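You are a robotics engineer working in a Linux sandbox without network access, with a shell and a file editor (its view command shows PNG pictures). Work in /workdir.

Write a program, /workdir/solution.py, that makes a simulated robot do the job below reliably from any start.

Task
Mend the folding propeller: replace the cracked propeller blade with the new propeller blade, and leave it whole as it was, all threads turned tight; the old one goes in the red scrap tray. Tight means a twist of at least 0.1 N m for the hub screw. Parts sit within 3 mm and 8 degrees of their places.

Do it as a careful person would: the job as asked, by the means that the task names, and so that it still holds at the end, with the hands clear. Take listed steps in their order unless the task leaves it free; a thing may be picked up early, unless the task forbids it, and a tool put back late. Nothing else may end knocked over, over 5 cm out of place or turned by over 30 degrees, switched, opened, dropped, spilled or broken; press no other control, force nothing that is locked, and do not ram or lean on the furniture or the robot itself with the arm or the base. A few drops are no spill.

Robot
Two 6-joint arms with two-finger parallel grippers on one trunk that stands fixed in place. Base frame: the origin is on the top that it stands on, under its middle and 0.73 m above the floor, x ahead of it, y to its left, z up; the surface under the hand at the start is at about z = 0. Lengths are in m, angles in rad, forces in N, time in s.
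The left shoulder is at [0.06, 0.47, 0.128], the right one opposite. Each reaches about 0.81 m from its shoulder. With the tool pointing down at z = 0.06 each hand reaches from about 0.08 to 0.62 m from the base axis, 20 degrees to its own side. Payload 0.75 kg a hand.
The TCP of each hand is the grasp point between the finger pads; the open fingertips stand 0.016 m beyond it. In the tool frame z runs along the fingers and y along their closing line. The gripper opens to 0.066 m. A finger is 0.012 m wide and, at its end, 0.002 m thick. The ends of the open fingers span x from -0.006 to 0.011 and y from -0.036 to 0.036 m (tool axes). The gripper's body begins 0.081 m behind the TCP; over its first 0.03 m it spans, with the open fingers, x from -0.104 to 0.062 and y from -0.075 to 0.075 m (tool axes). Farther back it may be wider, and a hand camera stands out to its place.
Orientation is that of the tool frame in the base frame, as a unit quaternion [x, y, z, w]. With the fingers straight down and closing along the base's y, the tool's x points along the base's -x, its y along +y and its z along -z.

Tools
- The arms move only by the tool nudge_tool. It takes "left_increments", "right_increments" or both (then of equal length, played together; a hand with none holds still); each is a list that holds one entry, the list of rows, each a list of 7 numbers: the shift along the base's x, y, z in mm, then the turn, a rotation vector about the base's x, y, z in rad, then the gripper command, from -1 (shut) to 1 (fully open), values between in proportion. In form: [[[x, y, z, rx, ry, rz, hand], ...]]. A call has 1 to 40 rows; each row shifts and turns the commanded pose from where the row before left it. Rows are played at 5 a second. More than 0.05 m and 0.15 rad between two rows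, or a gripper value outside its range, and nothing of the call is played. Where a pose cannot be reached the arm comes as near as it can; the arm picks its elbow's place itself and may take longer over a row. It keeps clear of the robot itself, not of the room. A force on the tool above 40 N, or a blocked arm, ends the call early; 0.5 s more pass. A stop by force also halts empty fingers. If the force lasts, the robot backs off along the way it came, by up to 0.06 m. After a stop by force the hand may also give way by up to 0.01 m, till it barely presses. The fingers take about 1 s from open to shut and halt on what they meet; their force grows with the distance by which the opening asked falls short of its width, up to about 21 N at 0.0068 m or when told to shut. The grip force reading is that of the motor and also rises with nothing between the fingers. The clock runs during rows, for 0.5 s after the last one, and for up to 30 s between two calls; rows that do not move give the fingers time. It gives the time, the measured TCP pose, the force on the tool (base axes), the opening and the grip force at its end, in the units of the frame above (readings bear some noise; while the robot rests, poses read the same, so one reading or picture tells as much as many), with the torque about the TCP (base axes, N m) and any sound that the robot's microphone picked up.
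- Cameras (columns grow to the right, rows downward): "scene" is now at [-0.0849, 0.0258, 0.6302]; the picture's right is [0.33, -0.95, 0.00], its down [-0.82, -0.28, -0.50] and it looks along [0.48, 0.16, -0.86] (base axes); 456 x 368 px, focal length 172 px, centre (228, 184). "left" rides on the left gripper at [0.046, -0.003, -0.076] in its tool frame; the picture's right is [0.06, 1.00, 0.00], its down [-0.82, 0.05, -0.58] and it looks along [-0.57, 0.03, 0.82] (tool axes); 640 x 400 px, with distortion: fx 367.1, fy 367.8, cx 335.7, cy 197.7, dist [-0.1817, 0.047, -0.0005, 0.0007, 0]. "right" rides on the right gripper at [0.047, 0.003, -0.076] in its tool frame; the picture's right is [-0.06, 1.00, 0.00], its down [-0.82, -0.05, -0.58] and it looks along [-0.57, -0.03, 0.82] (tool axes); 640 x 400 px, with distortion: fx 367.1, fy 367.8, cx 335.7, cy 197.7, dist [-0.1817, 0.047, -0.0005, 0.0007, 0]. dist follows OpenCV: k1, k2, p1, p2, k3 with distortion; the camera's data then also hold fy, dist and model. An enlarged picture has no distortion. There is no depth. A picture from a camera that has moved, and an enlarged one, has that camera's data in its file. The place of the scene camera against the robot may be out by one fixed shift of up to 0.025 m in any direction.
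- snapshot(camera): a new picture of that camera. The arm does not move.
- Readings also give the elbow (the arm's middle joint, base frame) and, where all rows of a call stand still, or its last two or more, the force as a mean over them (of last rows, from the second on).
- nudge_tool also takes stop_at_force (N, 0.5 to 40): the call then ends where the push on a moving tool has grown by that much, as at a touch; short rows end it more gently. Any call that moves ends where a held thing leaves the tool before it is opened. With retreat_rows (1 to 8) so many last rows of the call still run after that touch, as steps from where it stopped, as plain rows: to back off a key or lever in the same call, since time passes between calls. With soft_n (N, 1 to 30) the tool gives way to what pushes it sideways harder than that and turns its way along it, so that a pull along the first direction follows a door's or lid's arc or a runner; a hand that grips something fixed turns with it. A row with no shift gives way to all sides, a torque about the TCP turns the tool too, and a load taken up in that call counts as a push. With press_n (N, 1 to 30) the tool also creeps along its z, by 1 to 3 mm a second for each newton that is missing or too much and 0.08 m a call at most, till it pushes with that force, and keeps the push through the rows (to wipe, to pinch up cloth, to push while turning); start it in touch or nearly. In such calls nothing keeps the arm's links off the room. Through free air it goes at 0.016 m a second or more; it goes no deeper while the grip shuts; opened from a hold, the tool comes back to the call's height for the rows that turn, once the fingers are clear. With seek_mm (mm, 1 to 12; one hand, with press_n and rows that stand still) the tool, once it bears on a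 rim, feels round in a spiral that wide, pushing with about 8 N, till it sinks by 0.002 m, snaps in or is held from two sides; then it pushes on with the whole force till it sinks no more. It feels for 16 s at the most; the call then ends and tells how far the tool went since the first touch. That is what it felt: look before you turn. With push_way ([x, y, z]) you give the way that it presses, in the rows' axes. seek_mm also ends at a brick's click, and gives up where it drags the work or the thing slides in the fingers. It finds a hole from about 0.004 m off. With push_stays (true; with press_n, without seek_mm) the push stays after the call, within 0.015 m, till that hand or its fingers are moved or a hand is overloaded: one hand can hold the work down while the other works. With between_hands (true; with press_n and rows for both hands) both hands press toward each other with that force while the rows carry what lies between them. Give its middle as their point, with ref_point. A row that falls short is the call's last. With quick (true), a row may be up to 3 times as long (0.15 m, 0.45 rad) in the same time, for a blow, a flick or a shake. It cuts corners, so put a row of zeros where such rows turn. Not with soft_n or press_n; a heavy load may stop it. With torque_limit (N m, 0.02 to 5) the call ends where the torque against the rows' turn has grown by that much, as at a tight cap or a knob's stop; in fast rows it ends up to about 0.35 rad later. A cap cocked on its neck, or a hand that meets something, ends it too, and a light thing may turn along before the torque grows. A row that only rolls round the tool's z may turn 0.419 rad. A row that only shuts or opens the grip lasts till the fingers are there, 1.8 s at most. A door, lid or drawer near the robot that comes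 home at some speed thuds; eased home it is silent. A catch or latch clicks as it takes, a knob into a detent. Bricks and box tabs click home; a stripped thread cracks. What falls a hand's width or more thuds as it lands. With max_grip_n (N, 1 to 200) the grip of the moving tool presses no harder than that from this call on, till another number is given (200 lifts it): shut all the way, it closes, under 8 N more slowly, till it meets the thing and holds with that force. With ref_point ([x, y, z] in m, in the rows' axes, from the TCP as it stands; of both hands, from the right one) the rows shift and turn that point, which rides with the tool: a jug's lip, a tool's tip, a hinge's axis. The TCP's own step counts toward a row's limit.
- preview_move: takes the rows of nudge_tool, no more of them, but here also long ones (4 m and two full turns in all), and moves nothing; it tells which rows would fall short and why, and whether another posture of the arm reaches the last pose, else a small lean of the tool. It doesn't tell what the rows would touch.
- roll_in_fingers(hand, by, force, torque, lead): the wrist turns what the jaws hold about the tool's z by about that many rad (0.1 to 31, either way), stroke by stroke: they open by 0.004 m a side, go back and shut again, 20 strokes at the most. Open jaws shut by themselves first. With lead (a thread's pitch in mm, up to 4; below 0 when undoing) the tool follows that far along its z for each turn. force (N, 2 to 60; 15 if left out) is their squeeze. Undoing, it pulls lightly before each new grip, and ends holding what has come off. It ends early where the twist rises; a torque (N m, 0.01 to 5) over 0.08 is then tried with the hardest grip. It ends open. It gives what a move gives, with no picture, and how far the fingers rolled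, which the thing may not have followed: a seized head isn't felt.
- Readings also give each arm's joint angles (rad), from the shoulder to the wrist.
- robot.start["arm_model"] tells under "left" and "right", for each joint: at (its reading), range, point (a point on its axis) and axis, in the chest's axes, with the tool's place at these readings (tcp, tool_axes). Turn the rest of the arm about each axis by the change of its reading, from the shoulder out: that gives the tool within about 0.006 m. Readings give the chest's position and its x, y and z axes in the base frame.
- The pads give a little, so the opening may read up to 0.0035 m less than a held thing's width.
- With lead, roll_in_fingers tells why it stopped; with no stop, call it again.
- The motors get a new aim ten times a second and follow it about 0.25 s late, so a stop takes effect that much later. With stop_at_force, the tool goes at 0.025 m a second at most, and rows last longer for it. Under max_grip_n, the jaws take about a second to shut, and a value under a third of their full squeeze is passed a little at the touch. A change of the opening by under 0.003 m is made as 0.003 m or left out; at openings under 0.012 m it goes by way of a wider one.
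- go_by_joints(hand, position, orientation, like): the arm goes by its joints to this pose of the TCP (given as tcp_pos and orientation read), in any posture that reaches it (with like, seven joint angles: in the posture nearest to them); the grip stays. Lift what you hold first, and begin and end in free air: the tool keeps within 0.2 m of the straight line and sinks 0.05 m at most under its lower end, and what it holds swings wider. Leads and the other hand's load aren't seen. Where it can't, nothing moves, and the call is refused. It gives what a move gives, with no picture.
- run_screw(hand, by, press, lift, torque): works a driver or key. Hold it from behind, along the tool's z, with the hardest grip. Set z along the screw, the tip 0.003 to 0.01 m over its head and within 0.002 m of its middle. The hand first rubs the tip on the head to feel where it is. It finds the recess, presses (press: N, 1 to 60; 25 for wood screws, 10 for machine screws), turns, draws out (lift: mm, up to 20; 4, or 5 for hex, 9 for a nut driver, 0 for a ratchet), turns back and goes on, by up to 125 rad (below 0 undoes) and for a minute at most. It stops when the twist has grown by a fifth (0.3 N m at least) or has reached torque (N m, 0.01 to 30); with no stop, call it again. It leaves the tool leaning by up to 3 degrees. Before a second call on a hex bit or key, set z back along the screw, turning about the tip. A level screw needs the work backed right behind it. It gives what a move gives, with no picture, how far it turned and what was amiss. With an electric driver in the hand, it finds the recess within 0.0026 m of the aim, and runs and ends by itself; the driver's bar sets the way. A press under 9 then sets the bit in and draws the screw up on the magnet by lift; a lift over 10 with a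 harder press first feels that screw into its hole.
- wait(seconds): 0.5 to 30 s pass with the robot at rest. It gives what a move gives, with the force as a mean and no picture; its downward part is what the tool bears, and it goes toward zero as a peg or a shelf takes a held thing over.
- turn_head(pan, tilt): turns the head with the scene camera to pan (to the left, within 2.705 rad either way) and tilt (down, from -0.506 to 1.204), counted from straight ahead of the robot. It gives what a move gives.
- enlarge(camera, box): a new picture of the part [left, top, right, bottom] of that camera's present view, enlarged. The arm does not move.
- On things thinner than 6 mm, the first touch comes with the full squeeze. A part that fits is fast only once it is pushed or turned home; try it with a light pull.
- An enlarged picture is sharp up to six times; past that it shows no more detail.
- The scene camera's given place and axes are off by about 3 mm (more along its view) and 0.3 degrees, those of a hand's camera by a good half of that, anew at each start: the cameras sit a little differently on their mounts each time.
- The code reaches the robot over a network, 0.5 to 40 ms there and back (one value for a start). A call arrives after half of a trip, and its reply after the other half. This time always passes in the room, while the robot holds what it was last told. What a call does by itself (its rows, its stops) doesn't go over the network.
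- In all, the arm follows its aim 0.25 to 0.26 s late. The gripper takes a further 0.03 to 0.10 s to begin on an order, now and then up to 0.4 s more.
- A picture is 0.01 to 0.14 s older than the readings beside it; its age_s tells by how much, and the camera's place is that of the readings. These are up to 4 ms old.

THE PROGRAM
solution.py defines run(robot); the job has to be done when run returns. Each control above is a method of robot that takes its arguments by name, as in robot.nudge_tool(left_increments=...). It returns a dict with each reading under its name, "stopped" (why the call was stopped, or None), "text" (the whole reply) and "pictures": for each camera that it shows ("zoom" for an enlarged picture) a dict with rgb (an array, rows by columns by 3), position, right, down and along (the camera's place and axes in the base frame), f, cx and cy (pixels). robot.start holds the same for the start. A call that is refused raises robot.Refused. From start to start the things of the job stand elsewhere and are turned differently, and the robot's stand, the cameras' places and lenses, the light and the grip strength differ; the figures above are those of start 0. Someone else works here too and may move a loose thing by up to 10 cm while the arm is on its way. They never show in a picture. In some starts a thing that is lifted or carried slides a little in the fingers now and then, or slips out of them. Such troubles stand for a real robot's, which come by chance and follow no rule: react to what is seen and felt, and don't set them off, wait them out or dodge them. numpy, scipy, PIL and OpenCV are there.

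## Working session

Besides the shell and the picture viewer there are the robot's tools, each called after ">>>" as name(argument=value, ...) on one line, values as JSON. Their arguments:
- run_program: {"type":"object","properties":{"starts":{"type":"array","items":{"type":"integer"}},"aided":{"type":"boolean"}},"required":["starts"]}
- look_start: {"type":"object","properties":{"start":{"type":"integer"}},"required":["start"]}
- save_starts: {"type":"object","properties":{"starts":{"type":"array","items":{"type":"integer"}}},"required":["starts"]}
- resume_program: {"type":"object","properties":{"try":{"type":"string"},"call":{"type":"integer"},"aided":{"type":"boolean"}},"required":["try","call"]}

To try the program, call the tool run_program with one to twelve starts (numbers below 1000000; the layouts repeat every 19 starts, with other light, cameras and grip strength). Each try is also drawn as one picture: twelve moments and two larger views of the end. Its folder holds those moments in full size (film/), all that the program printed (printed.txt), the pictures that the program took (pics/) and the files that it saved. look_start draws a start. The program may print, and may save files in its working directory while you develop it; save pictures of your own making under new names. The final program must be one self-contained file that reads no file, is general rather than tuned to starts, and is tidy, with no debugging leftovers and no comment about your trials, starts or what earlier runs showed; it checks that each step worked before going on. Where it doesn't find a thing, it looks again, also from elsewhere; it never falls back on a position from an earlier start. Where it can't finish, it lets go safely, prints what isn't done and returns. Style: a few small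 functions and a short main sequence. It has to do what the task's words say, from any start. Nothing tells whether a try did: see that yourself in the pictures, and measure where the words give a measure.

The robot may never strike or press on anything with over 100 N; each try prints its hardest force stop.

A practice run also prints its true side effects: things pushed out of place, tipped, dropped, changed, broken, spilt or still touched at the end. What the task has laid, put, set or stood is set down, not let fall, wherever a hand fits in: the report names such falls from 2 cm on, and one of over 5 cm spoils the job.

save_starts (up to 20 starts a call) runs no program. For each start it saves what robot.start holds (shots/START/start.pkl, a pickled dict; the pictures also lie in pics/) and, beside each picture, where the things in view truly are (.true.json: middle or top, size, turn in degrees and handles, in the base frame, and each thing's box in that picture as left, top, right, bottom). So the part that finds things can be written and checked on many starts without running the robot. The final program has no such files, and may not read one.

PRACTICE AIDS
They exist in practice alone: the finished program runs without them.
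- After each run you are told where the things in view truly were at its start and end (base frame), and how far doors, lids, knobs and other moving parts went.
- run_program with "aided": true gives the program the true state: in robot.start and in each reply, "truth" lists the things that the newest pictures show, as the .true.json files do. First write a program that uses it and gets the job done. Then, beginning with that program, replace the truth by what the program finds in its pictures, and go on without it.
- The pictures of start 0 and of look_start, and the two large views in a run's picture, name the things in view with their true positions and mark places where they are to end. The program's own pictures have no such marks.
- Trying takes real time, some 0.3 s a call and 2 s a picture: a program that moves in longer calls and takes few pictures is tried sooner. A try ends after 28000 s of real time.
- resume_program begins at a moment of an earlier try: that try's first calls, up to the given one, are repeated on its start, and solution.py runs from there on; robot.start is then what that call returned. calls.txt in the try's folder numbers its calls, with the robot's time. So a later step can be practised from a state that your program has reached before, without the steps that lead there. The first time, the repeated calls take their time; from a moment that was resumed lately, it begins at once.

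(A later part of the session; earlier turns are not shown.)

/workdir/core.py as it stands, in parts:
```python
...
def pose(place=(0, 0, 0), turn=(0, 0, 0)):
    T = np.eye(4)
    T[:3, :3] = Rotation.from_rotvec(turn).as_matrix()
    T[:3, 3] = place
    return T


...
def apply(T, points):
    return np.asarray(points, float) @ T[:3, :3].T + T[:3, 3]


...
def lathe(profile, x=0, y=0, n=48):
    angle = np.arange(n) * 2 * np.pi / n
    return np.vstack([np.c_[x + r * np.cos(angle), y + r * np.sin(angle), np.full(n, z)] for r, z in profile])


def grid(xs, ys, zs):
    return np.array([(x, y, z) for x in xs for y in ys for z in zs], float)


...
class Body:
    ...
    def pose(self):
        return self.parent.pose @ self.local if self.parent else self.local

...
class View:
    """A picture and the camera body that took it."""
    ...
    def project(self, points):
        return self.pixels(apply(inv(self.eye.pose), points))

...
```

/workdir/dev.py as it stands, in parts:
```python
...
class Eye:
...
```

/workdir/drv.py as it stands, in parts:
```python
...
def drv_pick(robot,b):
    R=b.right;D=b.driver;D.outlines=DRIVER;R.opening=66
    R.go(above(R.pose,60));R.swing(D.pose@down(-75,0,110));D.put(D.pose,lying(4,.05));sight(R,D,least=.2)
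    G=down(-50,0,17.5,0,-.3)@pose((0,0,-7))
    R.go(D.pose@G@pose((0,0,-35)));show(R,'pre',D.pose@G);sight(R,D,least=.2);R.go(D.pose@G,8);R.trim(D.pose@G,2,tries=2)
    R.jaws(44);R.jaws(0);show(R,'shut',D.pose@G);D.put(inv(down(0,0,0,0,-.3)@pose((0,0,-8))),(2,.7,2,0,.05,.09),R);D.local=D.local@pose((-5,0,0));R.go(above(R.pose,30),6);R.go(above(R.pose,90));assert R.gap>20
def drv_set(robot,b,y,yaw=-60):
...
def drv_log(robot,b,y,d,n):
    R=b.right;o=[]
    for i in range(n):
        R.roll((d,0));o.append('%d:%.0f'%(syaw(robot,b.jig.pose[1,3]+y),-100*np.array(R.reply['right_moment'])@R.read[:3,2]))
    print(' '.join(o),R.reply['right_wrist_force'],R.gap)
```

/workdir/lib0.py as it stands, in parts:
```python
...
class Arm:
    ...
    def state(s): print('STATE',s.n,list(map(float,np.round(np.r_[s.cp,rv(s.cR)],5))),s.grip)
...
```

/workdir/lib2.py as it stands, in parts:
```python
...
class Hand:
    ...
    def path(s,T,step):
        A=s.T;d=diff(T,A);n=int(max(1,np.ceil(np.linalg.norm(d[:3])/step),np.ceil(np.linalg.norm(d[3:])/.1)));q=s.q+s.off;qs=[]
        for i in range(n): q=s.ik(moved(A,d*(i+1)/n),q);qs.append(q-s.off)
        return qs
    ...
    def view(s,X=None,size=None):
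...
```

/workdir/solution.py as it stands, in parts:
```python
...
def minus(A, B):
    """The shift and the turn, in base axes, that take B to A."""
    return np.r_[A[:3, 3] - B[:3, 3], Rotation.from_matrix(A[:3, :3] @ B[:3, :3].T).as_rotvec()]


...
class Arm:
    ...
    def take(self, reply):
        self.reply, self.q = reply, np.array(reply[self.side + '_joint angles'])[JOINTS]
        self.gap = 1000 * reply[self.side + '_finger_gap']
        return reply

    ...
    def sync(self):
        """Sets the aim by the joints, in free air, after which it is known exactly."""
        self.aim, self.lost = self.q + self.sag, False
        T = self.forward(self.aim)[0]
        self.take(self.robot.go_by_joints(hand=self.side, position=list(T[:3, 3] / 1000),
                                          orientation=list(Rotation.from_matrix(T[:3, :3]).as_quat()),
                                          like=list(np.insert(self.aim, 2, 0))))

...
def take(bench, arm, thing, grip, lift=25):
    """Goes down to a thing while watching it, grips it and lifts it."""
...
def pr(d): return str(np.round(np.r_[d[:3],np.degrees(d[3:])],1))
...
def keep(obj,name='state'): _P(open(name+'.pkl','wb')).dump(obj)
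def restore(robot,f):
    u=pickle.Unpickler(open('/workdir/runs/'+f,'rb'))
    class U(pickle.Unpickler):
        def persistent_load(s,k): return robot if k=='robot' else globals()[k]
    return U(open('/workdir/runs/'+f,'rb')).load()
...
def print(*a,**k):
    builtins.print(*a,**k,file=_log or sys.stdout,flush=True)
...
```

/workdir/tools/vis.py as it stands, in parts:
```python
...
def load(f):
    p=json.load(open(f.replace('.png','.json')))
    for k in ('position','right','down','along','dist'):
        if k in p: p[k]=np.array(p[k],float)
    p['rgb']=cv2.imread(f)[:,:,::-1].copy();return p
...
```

```bash
cd /workdir && sed '/^def run/,$d' runs/061_start10/solution.py > solution.py && cat >> solution.py <<'EOF'
def run(robot):
    b=restore(robot,'053_start10/state.pkl');R=b.right;J=b.jig
    for a in b.arms: a.take(robot.start);a.aim=a.q;a.lead=np.zeros(6)
    R.opening=18;R.sync();R.q_seen=R.q
    print(pr(minus(R.pose,np.eye(4))))
    drv_pick(robot,b);drv_set(robot,b,-18);keep(b)
    drv_log(robot,b,-18,-.07,44)
EOF
python -c "import ast;ast.parse(open('solution.py').read())"; grep -n "def restore" -A6 solution.py; ls runs/053_start10/*.pkl
```

```text
722:def restore(robot,f):
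723-    u=pickle.Unpickler(open('/workdir/runs/'+f,'rb'))
724-    class U(pickle.Unpickler):
725-        def persistent_load(s,k): return robot if k=='robot' else globals()[k]
726-    return U(open('/workdir/runs/'+f,'rb')).load()
727-_take=Arm.take
728-def _t(s,r):
runs/053_start10/state.pkl
```

>>> resume_program(try="080_start10", call=842, aided=true)

```text
start 10: the program crashed; ended at 1314 s after 0 calls; force stops 0; side effects: none; picture: runs/081_start10/film.png
truly, at the start (base frame, m): propeller blade middle [0.305, -0.004, 0.067], turned 90.0 degrees; propeller blade middle [0.228, 0.184, 0.005], turned 71.0 degrees; hub plate middle [0.305, -0.1, 0.08], turned -90.0 degrees; spinner cap middle [0.305, -0.1, 0.094], turned -90.0 degrees; cracked propeller blade middle [0.305, -0.196, 0.067], turned -90.0 degrees; scrap top [0.42, 0.12, 0.004], turned -90.0 degrees; red scrap tray middle [0.42, 0.12, 0.011], turned -90.0 degrees; screw block middle [0.4, -0.156, 0.004], turned -108.0 degrees; cross screwdriver middle [0.143, -0.237, 0.015], turned 109.0 degrees; propeller leaflet middle [0.583, -0.066, 0.133], turned -89.0 degrees; camera lens middle [0.41, 0.355, 0.015], turned -90.0 degrees; lens cap middle [0.225, 0.355, 0.006], turned -90.0 degrees; gimbal yoke middle [0.57, -0.43, 0.033], turned -92.0 degrees
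truly, at the end (base frame, m): propeller blade middle [0.305, -0.004, 0.067], turned 90.0 degrees; propeller blade middle [0.304, -0.196, 0.067], turned -91.0 degrees; hub plate middle [0.305, -0.1, 0.08], turned -88.0 degrees; spinner cap middle [0.424, -0.377, 0.018], turned -90.0 degrees; cracked propeller blade middle [0.423, 0.118, 0.009], turned -91.0 degrees; scrap top [0.42, 0.12, 0.004], turned -90.0 degrees; cross screwdriver middle [0.143, -0.237, 0.015], turned 109.0 degrees; lens cap middle [0.225, 0.355, 0.006], turned -90.0 degrees; camera lens middle [0.41, 0.355, 0.015], turned -90.0 degrees; large silver thumb nut middle [0.225, 0.43, 0.007], turned -90.0 degrees; survey camera middle [0.41, 0.465, 0.022], turned -90.0 degrees; pan motor middle [0.225, 0.505, 0.01], turned -90.0 degrees; red scrap tray middle [0.42, 0.12, 0.011], turned -90.0 degrees; propeller leaflet middle [0.583, -0.066, 0.133], turned -89.0 degrees; gimbal mounting plate middle [0.31, 0.63, 0.024], turned -90.0 degrees; gimbal leaflet middle [0.58, 0.63, 0.133], turned -90.0 degrees
Traceback (most recent call last):
  File "solution.py", line 770, in run
    for a in b.arms: a.take(robot.start);a.aim=a.q;a.lead=np.zeros(6)
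             ^^^^^^
AttributeError: 'Bench' object has no attribute 'arms'
```

```bash
cd /workdir && sed -i 's/    for a in b.arms: a.take(robot.start)/    for a in [R]: a.take(robot.start)/' solution.py && grep -n "class Bench" -A14 solution.py | cut -c1-140
```

```text
625:class Bench:
626-    """The robot's parts and the things of the job."""
627-
628-    def __init__(self, robot):
629-        self.robot, self.belief = robot, Belief()
630-        self.left, self.right = (Arm(robot, self.belief, side) for side in ('left', 'right'))
631-        self.head = Head(robot, self.belief)
632-        self.jig = Body(self.belief, 'jig', BASE, JIG_MARKS)
633-        self.cap = Body(self.belief, 'cap', CAP)
634-        self.tray = Body(self.belief, 'tray', TRAY, TRAY_MARKS)
635-        self.driver = Body(self.belief, 'screwdriver', DRIVER, DRIVER_MARKS)
636-        self.new = Body(self.belief, 'new blade', BLADE, BLADE_MARKS)
637-
638-
639-def calibrate_fingers(arm):
```

>>> resume_program(try="080_start10", call=842, aided=true)

```text
start 10: the program ran to its end; ended at 1392 s after 137 calls; force stops 0; side effects: pr driver is still touched; picture: runs/082_start10/film.png
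truly, at the start (base frame, m): propeller blade middle [0.305, -0.004, 0.067], turned 90.0 degrees; propeller blade middle [0.228, 0.184, 0.005], turned 71.0 degrees; hub plate middle [0.305, -0.1, 0.08], turned -90.0 degrees; spinner cap middle [0.305, -0.1, 0.094], turned -90.0 degrees; cracked propeller blade middle [0.305, -0.196, 0.067], turned -90.0 degrees; scrap top [0.42, 0.12, 0.004], turned -90.0 degrees; red scrap tray middle [0.42, 0.12, 0.011], turned -90.0 degrees; screw block middle [0.4, -0.156, 0.004], turned -108.0 degrees; cross screwdriver middle [0.143, -0.237, 0.015], turned 109.0 degrees; propeller leaflet middle [0.583, -0.066, 0.133], turned -89.0 degrees; camera lens middle [0.41, 0.355, 0.015], turned -90.0 degrees; lens cap middle [0.225, 0.355, 0.006], turned -90.0 degrees; gimbal yoke middle [0.57, -0.43, 0.033], turned -92.0 degrees
truly, at the end (base frame, m): propeller blade middle [0.305, -0.004, 0.067], turned 90.0 degrees; propeller blade middle [0.304, -0.196, 0.067], turned -91.0 degrees; hub plate middle [0.305, -0.1, 0.08], turned -88.0 degrees; hub screw middle [0.305, -0.118, 0.073], turned -161.0 degrees; spinner cap middle [0.424, -0.377, 0.018], turned -90.0 degrees; cracked propeller blade middle [0.423, 0.118, 0.009], turned -91.0 degrees; scrap top [0.42, 0.12, 0.004], turned -90.0 degrees; cross screwdriver middle [0.3, -0.112, 0.179], turned 60.0 degrees; lens cap middle [0.225, 0.355, 0.006], turned -90.0 degrees; camera lens middle [0.41, 0.355, 0.015], turned -90.0 degrees; large silver thumb nut middle [0.225, 0.43, 0.007], turned -90.0 degrees; screw block middle [0.4, -0.156, 0.004], turned -108.0 degrees; survey camera middle [0.41, 0.465, 0.022], turned -90.0 degrees; pan motor middle [0.225, 0.505, 0.01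], turned -90.0 degrees; propeller leaflet middle [0.583, -0.066, 0.133], turned -89.0 degrees; red scrap tray middle [0.42, 0.12, 0.011], turned -90.0 degrees
[ 268.4 -103.1  114.4    0.1 -179.5    0.7]
  fit1 screwdriver True 72 194 rel [ 0.4 -5.  -1.5  0.2  4.9 -6.6] at [ 150.4 -235.4   -0.4    0.    -0.   108.9]
pre r t1321 [  2.6 -12.   31.5  -0.5   0.1   0.1] F [1.  0.9 5.2] gap 66.0  
  fit2 screwdriver True 100 218 rel [-2.2 -0.8  1.2  0.1 -0.  -0. ] at [ 151.9 -233.8   -0.6    0.    -0.   109. ]
shut r t1326 [ 0.8 -0.7 -0.7  0.4 -0.  -0.2] F [0.  1.6 2.6] gap 31.7  
  fit3 jig True 113 180 rel [ 4.  -1.8 -1.9  0.2  0.4 -0.3] at [ 313.7 -101.7    0.4   -0.1   -0.1    0. ]
  fit4 screwdriver True 47 109 rel [ 0.4  0.3 -0.5  2.  -0.8  0.5] at [ 303.5 -120.3  258.8   47.    82.9  -47. ]
  fit5 screwdriver True 51 80 rel [-0.  -0.1 -0.2 -0.1  0.   0. ] at [ 303.3 -119.   253.2   46.6   80.9  -46.8]
  fit6 jig True 155 236 rel [ 0.3  0.6  0.1 -0.   0.   0.1] at [ 313.6 -101.8    0.3   -0.1   -0.1    0. ]
  fit7 screwdriver True 54 84 rel [-0.  -0.1 -0.1 -0.1  0.   0. ] at [ 302.8 -119.   253.7   46.5   80.9  -46.7]
  fit8 jig True 161 240 rel [-0.   0.1  0.1 -0.  -0.   0. ] at [ 313.6 -101.7    0.3   -0.1   -0.1    0. ]
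pre r t1356 [ 6.5 -0.8  0.   0.2 -0.8 -0.6] F [ 1.8  0.6 18. ] gap 30.7  
35:-10 35:-9 35:-47 35:-68 35:-91 39:-89 44:-83 48:-78 52:-74 57:-73 61:-60 65:-60 69:-56 74:-54 78:-43 82:-39 87:-30 91:-28 95:-21 100:-15 104:-15 109:-10 113:-8 117:-9 122:-9 126:-6 130:-3 134:-7 138:-9 142:-6 146:-1 150:-8 154:-7 158:-9 162:-6 167:-8 171:-9 175:-8 179:-8 -177:-11 -173:-8 -169:-10 -165:-8 -161:-7 [-0.6, 3.8, 21.4] 30.200000000000003
```

```bash
cd /workdir
cat tools/off.py tools/mont.py; cat > /tmp/v.py <<'EOF'
import pickle,cv2,numpy as np
ims=[]
for i in (1,2,5,8,10,13,21,24,28,31,32,47):
    d=pickle.load(open('/workdir/runs/080_start10/d%03d.pkl'%i,'rb'))
    im=d['view']['image'][:,:,::-1].copy();cv2.putText(im,'%d %s'%(i,[(t[0][1],t[0][2],t[1]) for t in d['truth']]),(5,20),0,.6,(0,255,255),2);ims.append(cv2.resize(im,(480,300)))
cv2.imwrite('/tmp/m.png',np.vstack([np.hstack(ims[i:i+3]) for i in range(0,12,3)]))
EOF
python /tmp/v.py
```

```text
"""offline harness: from off import *"""
import json,glob,sys,os
OFF=1
exec(''.join(open('/workdir/'+f).read() for f in ('core.py','models.py','job.py','dev.py')))
def pic(f):
    d=json.load(open(f[:-4]+'.json'));d['rgb']=cv2.imread(f)[:,:,::-1].copy();return d
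def ortho(v,T,xs,ys,z,scale=4):
    X,Y=np.meshgrid(np.arange(*xs,1/scale),np.arange(*ys,1/scale)[::-1]);u=v.project(apply(T,np.dstack([X,Y,X*0+z]))).astype(np.float32)
    im=np.clip(cv2.remap(v.image,u[...,0],u[...,1],cv2.INTER_LINEAR)*1.3,0,255).astype(np.uint8)[:,:,::-1].copy()
    for x in range(int(np.ceil(xs[0]/10)*10),int(xs[1]),10):
        for y in range(int(np.ceil(ys[0]/5)*5),int(ys[1]),5): cv2.circle(im,(int((x-xs[0])*scale),int((ys[1]-y)*scale)),1,(0,255,255) if y else (255,0,255),-1)
        cv2.putText(im,str(x),(int((x-xs[0])*scale)-8,10),0,.33,(255,255,255))
    return im
import sys
from PIL import Image, ImageDraw
# usage: mont.py out cols scale files...
out,cols,sc=sys.argv[1],int(sys.argv[2]),float(sys.argv[3]); fs=sys.argv[4:]
ims=[Image.open(f).convert('RGB') for f in fs]
ims=[m.resize((int(m.width*sc),int(m.height*sc)),Image.LANCZOS) for m in ims]
w=max(m.width for m in ims);h=max(m.height for m in ims)
W=Image.new('RGB',(w*cols,h*((len(ims)+cols-1)//cols)))
for i,m in enumerate(ims):
    ImageDraw.Draw(m).text((3,3),'/'.join(fs[i].split('/')[-3:]).replace('/pics',''),fill=(255,255,0))
    W.paste(m,((i%cols)*w,(i//cols)*h))
W.save(out)
```

View /tmp/m.png

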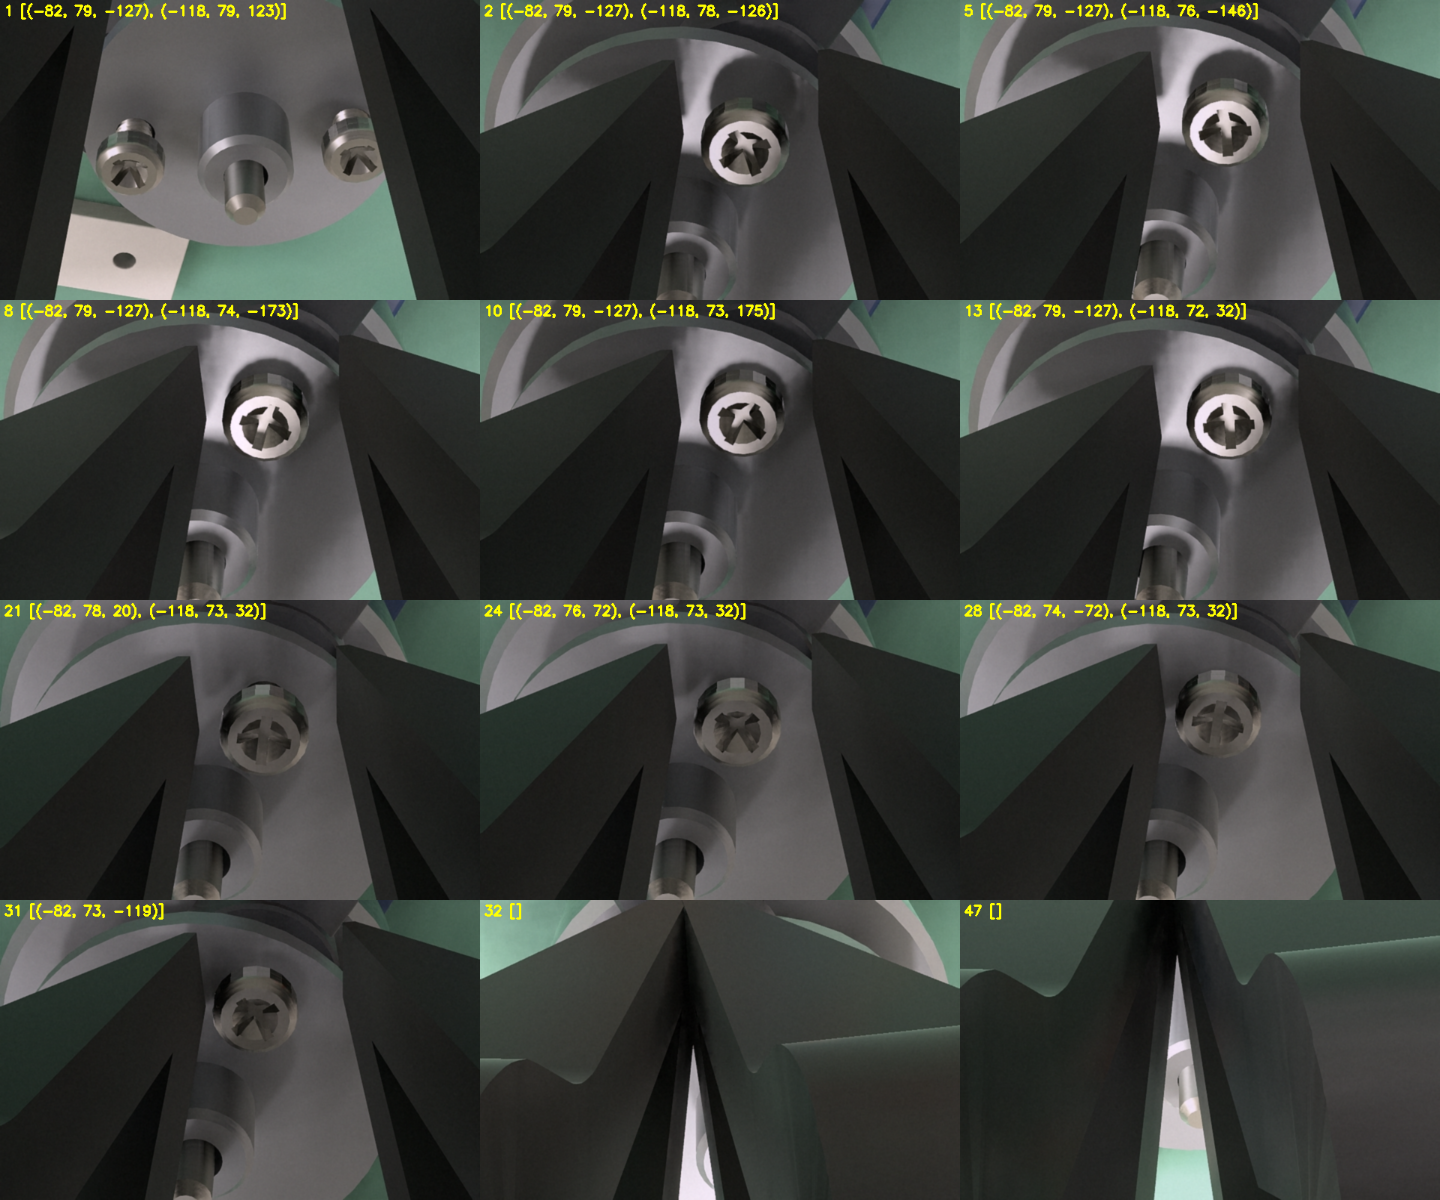

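```bash
cd /workdir && cat > /tmp/s.py <<'EOF'
import sys;sys.path.insert(0,'/workdir/tools')
from off import *
def load(f):
    d=pickle.load(open(f,'rb'));v=View.__new__(View);v.__dict__.update(d['view']);v.eye=Eye(v.eye);v.image=v.image.astype(np.float32);return v,d
un={2:-126,3:-375,4:-620,5:-866,6:-1115,7:-1367,8:-1613,9:-1860,10:-1985,11:-2066,12:-2106,13:-2128,14:-2128,17:-2128,20:-2128}
H={k:max((a+2040)/360,-.1) for k,a in un.items()}
un2={21:-340,22:-568,23:-780,24:-1008,25:-1226,26:-1441,27:-1658,28:-1872,29:-2089,30:-2202,31:-2279,35:-2353,36:-2356,39:-2360,43:-2361}
H.update({k:max((a+2287)/360,-.1) for k,a in un2.items()});un.update(un2)
if __name__=='__main__':
  ims=[]
  for k in (2,4,6,8,10,12,21,23,25,27,30,36):
    v,d=load('/workdir/runs/080_start10/d%03d.pkl'%k)
    T=d['plate']@pose((*d['screw'][:2,3],8+H[k]))
    X,Y=np.meshgrid(np.arange(-8,8,.05),np.arange(-8,8,.05)[::-1]);u=v.project(apply(T,np.dstack([X,Y,X*0]))).astype(np.float32)
    im=cv2.remap(v.image,u[...,0],u[...,1],cv2.INTER_LINEAR);im=np.clip(im*230/np.percentile(im,99),0,255).astype(np.uint8)[:,:,::-1].copy()
    for r in (3,4.2):
        for a in np.arange(24)*np.pi/12: cv2.circle(im,(int(160+20*r*np.cos(a)),int(160+20*r*np.sin(a))),1,(0,255,255),-1)
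    cv2.putText(im,'%d %.1f %d'%(k,H[k],un[k]%90),(5,20),0,.6,(0,255,255),2);ims.append(im)
  cv2.imwrite('/tmp/m.png',np.vstack([np.hstack(ims[i:i+4]) for i in range(0,12,4)]))
EOF
python /tmp/s.py
```

```text
(no output)
```

View /tmp/m.png

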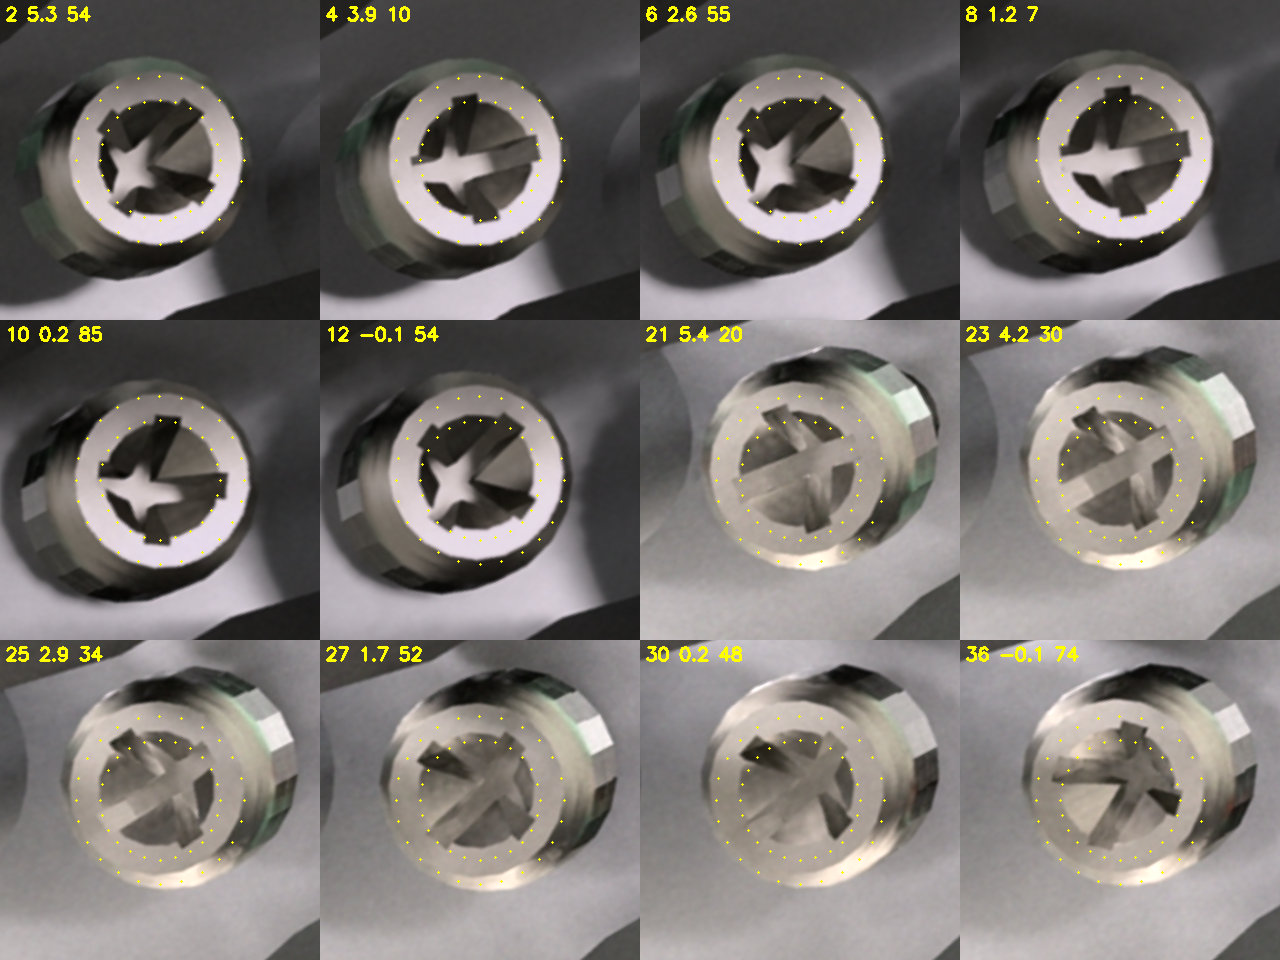

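```bash
cd /workdir && cat > /tmp/s2.py <<'EOF'
import sys;sys.path.insert(0,'/tmp')
from s import *
import time
def read_cross(view, plate, x):
    grey = np.log(view.image.sum(2) + 30)
    def levels(centres, radii, n):
        u = view.project(apply(plate, centres[:, None] + lathe([(r, 0) for r in radii], n=n)))
        return map_coordinates(grey, [u[..., 1], u[..., 0]], order=1, mode='nearest').reshape(len(centres), -1, n)
    centres = grid([x], np.arange(-1.5, 1.6, .1), np.arange(6, 16.5, .15))
    rings = levels(centres, (2.6, 3.55, 4.0, 4.55), 40)
    unlike = np.tanh(np.abs(rings - np.median(rings[:, 1:3], axis=(1, 2))[:, None, None]) / .12).mean(2)
    score = unlike @ [1, -1, -1, 1]
    centre = centres[[score.argmax()]]
    notch, face = levels(centre, (3.1, 3.8), 120)[0]
    wave = np.tanh(np.abs(notch - face) / .15) @ np.exp(4j * np.arange(120) * np.pi / 60)
    return centre[0], score.max(), np.angle(wave) / 4, abs(wave) / 120
for k in sorted(H):
    v,d=load('/workdir/runs/080_start10/d%03d.pkl'%k);t=time.time()
    c,s,a,w=read_cross(v,d['plate'],d['screw'][0,3])
    print(k,'h %.1f err %.2f y %.1f score %.2f  ang err %.0f  w %.2f  %.2fs'%(H[k],c[2]-8-H[k],c[1],s,(np.degrees(a)-un[k]+45)%90-45,w,time.time()-t))
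EOF
python /tmp/s2.py
```

```text
2 h 5.3 err -0.27 y -0.1 score 0.56  ang err 1  w 0.15  0.06s
3 h 4.6 err -0.47 y -0.1 score 0.72  ang err 0  w 0.13  0.04s
4 h 3.9 err -0.69 y 0.0 score 0.67  ang err -1  w 0.15  0.04s
5 h 3.3 err -0.91 y 0.1 score 0.66  ang err 0  w 0.13  0.04s
6 h 2.6 err -0.37 y 0.0 score 0.82  ang err -1  w 0.16  0.04s
7 h 1.9 err -0.72 y 0.1 score 0.89  ang err 1  w 0.17  0.04s
8 h 1.2 err 0.41 y 0.1 score 0.71  ang err -1  w 0.17  0.04s
9 h 0.5 err 0.65 y -0.3 score 0.72  ang err 6  w 0.14  0.03s
10 h 0.2 err 0.10 y -0.3 score 0.73  ang err 0  w 0.15  0.03s
11 h -0.1 err -0.43 y 0.1 score 0.69  ang err 2  w 0.10  0.03s
12 h -0.1 err -0.10 y 0.2 score 0.73  ang err 2  w 0.15  0.04s
13 h -0.1 err -0.55 y 0.3 score 0.74  ang err 4  w 0.14  0.04s
14 h -0.1 err -0.70 y 0.3 score 0.86  ang err 1  w 0.12  0.04s
17 h -0.1 err -0.10 y 0.2 score 0.79  ang err 5  w 0.13  0.04s
20 h -0.1 err 0.05 y 0.2 score 0.68  ang err 4  w 0.12  0.04s
21 h 5.4 err 0.84 y 0.7 score 0.90  ang err -6  w 0.07  0.03s
22 h 4.8 err 1.03 y 0.5 score 0.80  ang err 3  w 0.10  0.04s
23 h 4.2 err 0.41 y 0.4 score 1.03  ang err -2  w 0.07  0.03s
24 h 3.6 err 0.75 y 0.9 score 0.91  ang err 0  w 0.13  0.03s
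25 h 2.9 err 0.15 y 0.4 score 1.02  ang err 3  w 0.12  0.03s
26 h 2.4 err 0.75 y 0.8 score 0.90  ang err -5  w 0.06  0.03s
27 h 1.7 err 0.15 y 0.3 score 0.90  ang err 4  w 0.14  0.03s
28 h 1.2 err 0.75 y 0.4 score 0.74  ang err 7  w 0.08  0.03s
29 h 0.6 err 1.35 y 0.5 score 0.68  ang err -2  w 0.05  0.03s
30 h 0.2 err 0.31 y 0.5 score 0.72  ang err 3  w 0.17  0.03s
31 h 0.0 err 0.83 y 0.6 score 0.78  ang err 0  w 0.13  0.03s
35 h -0.1 err 0.80 y 0.6 score 0.65  ang err -3  w 0.06  0.03s
36 h -0.1 err 0.80 y 0.7 score 0.66  ang err -4  w 0.10  0.03s
39 h -0.1 err 0.95 y 0.6 score 0.72  ang err -1  w 0.10  0.03s
43 h -0.1 err 0.95 y 0.5 score 0.74  ang err -0  w 0.13  0.04s
```

```bash
cd /workdir && sed -n 455,475p runs/080_start10/calls.txt | tr '\n' ';'; grep -h '!!' runs/080_start10/log.txt runs/070_*/log.txt | cut -c1-130 | sort -u -k4 | head; ls runs/080_start10/film | head -20 | tr '\n' ' '; ls runs/070_start0/pics | grep scene | tail -3;  ls runs/070_start0/*.png | tail -30 | xargs -n1 basename | tr '\n' ' '; cat tools/plan.py
```

```text
455 760.2 s nudge_tool;456 770.2 s nudge_tool;457 772.0 s nudge_tool;458 773.0 s wait;459 773.1 s enlarge;460 773.2 s snapshot;461 774.3 s nudge_tool;462 784.5 s nudge_tool;463 786.2 s nudge_tool;464 787.2 s wait;465 787.3 s enlarge;466 787.4 s snapshot;467 788.6 s nudge_tool;468 793.1 s nudge_tool;469 794.8 s nudge_tool;470 795.9 s wait;471 795.9 s enlarge;472 796.0 s snapshot;473 797.2 s nudge_tool;474 801.7 s nudge_tool;475 803.4 s nudge_tool;  !! right t39.5  pop
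  !! right t1351.2  snap
  !! right t431.4 stopped in row 1 (right hand): the held thing left the tool; the commanded pose is now the measured one 
  !! right t1043.6 stopped in row 15 (right hand): the held thing left the tool; the commanded pose is now the measured one 
  !! right t215.7 stopped in row 3 (right hand): the held thing left the tool; the commanded pose is now the measured one 
  !! right t1226.8 stopped in row 4 (right hand): the held thing left the tool; the commanded pose is now the measured one 
  !! right t1205.3 stopped in row 5 (right hand): the held thing left the tool; the commanded pose is now the measured one 
  !! right t393.2 stopped in row 9 (right hand): the held thing left the tool; the commanded pose is now the measured one 
00_575s.png 01_638s.png 02_672s.png 03_756s.png 04_796s.png 05_884s.png 06_937s.png 07_1044s.png 08_1100s.png 09_1220s.png 10_1284s.png 11_1361s.png 259_scene.png
320_scene.json
320_scene.png
v057_propeller_jig.png v058_new_blade.png v059_propeller_jig.png v060_propeller_jig.png v061_new_blade.png v062_propeller_jig.png v063_new_blade.png v064_new_blade.png v065_propeller_jig.png v066_new_blade.png v067_propeller_jig.png v068_propeller_jig.png v069_new_blade.png v070_propeller_jig.png v071_new_blade.png v072_new_blade.png v073_propeller_jig.png v074_new_blade.png v075_propeller_jig.png v076_propeller_jig.png v077_new_blade.png v078_propeller_jig.png v079_new_blade.png v080_new_blade.png v081_propeller_jig.png v082_new_blade.png v083_propeller_jig.png v084_propeller_jig.png v085_new_blade.png v086_propeller_jig.png from off import *
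import time,itertools
L=pickle.load(open('/workdir/layouts.pkl','rb'))
b=restore(None,'065_start10/state.pkl')
for a in (b.left,b.right): a.error[:]=0;a.limits[2,0]=.45
def seg(p,c,yaw,l,w):
    d=p[...,:2]-np.array(c);c_,s_=np.cos(yaw),np.sin(yaw);u=d[...,0]*c_+d[...,1]*s_;v=-d[...,0]*s_+d[...,1]*c_
    return np.hypot(np.maximum(abs(u)-l/2,0),np.maximum(abs(v)-w/2,0))
def desc(g):
    tip=apply(g.pose,(0,0,16));i=[k for k,G in enumerate(BLADE_GRIPS) if G is g][0];return 'x%.0f #%d'%(tip[0],i)
for s,l in enumerate(L):
    t0=time.time();hub=np.array(l.get('hub',(.255,-.05)))*1e3;f=lambda n:(np.array(l[n][:2])*1e3,np.radians(l[n][2]))
    b.jig.local=flat(*hub);b.tray.parent=None;b.tray.local=flat(*f('tray')[0],0,f('tray')[1])
    new=flat(*f('new')[0],0,f('new')[1])@pose((-78,0,0))
    room0=lambda p:np.min([seg(p,hub,0,64,372),seg(p,*f('drv'),204,34),seg(p,*f('tray'),230,75),seg(p,(0,0),0,80,80)],0)
    room=lambda p:np.minimum(room0(p),seg(p,*f('new'),180,33))
    d=lambda c:c and (c[0].side[0],desc(c[1]),c[2][:2,3].astype(int).tolist(),int(round(np.degrees(yaw_of(c[2])))))
    o=[d(choose_grip(b,[b.left],tray_spots(b),relay_spots(b,room),b.right)),d(choose_grip(b,[b.left,b.right],new[None],relay_spots(b,room0),b.right))]
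    print(s,hub,o,'direct new',len(list(workable(b,b.right,new[None],RING_GRIP))),'tray',len(list(workable(b,b.right,tray_spots(b),RING_GRIP))),'%.1fs'%(time.time()-t0))
```

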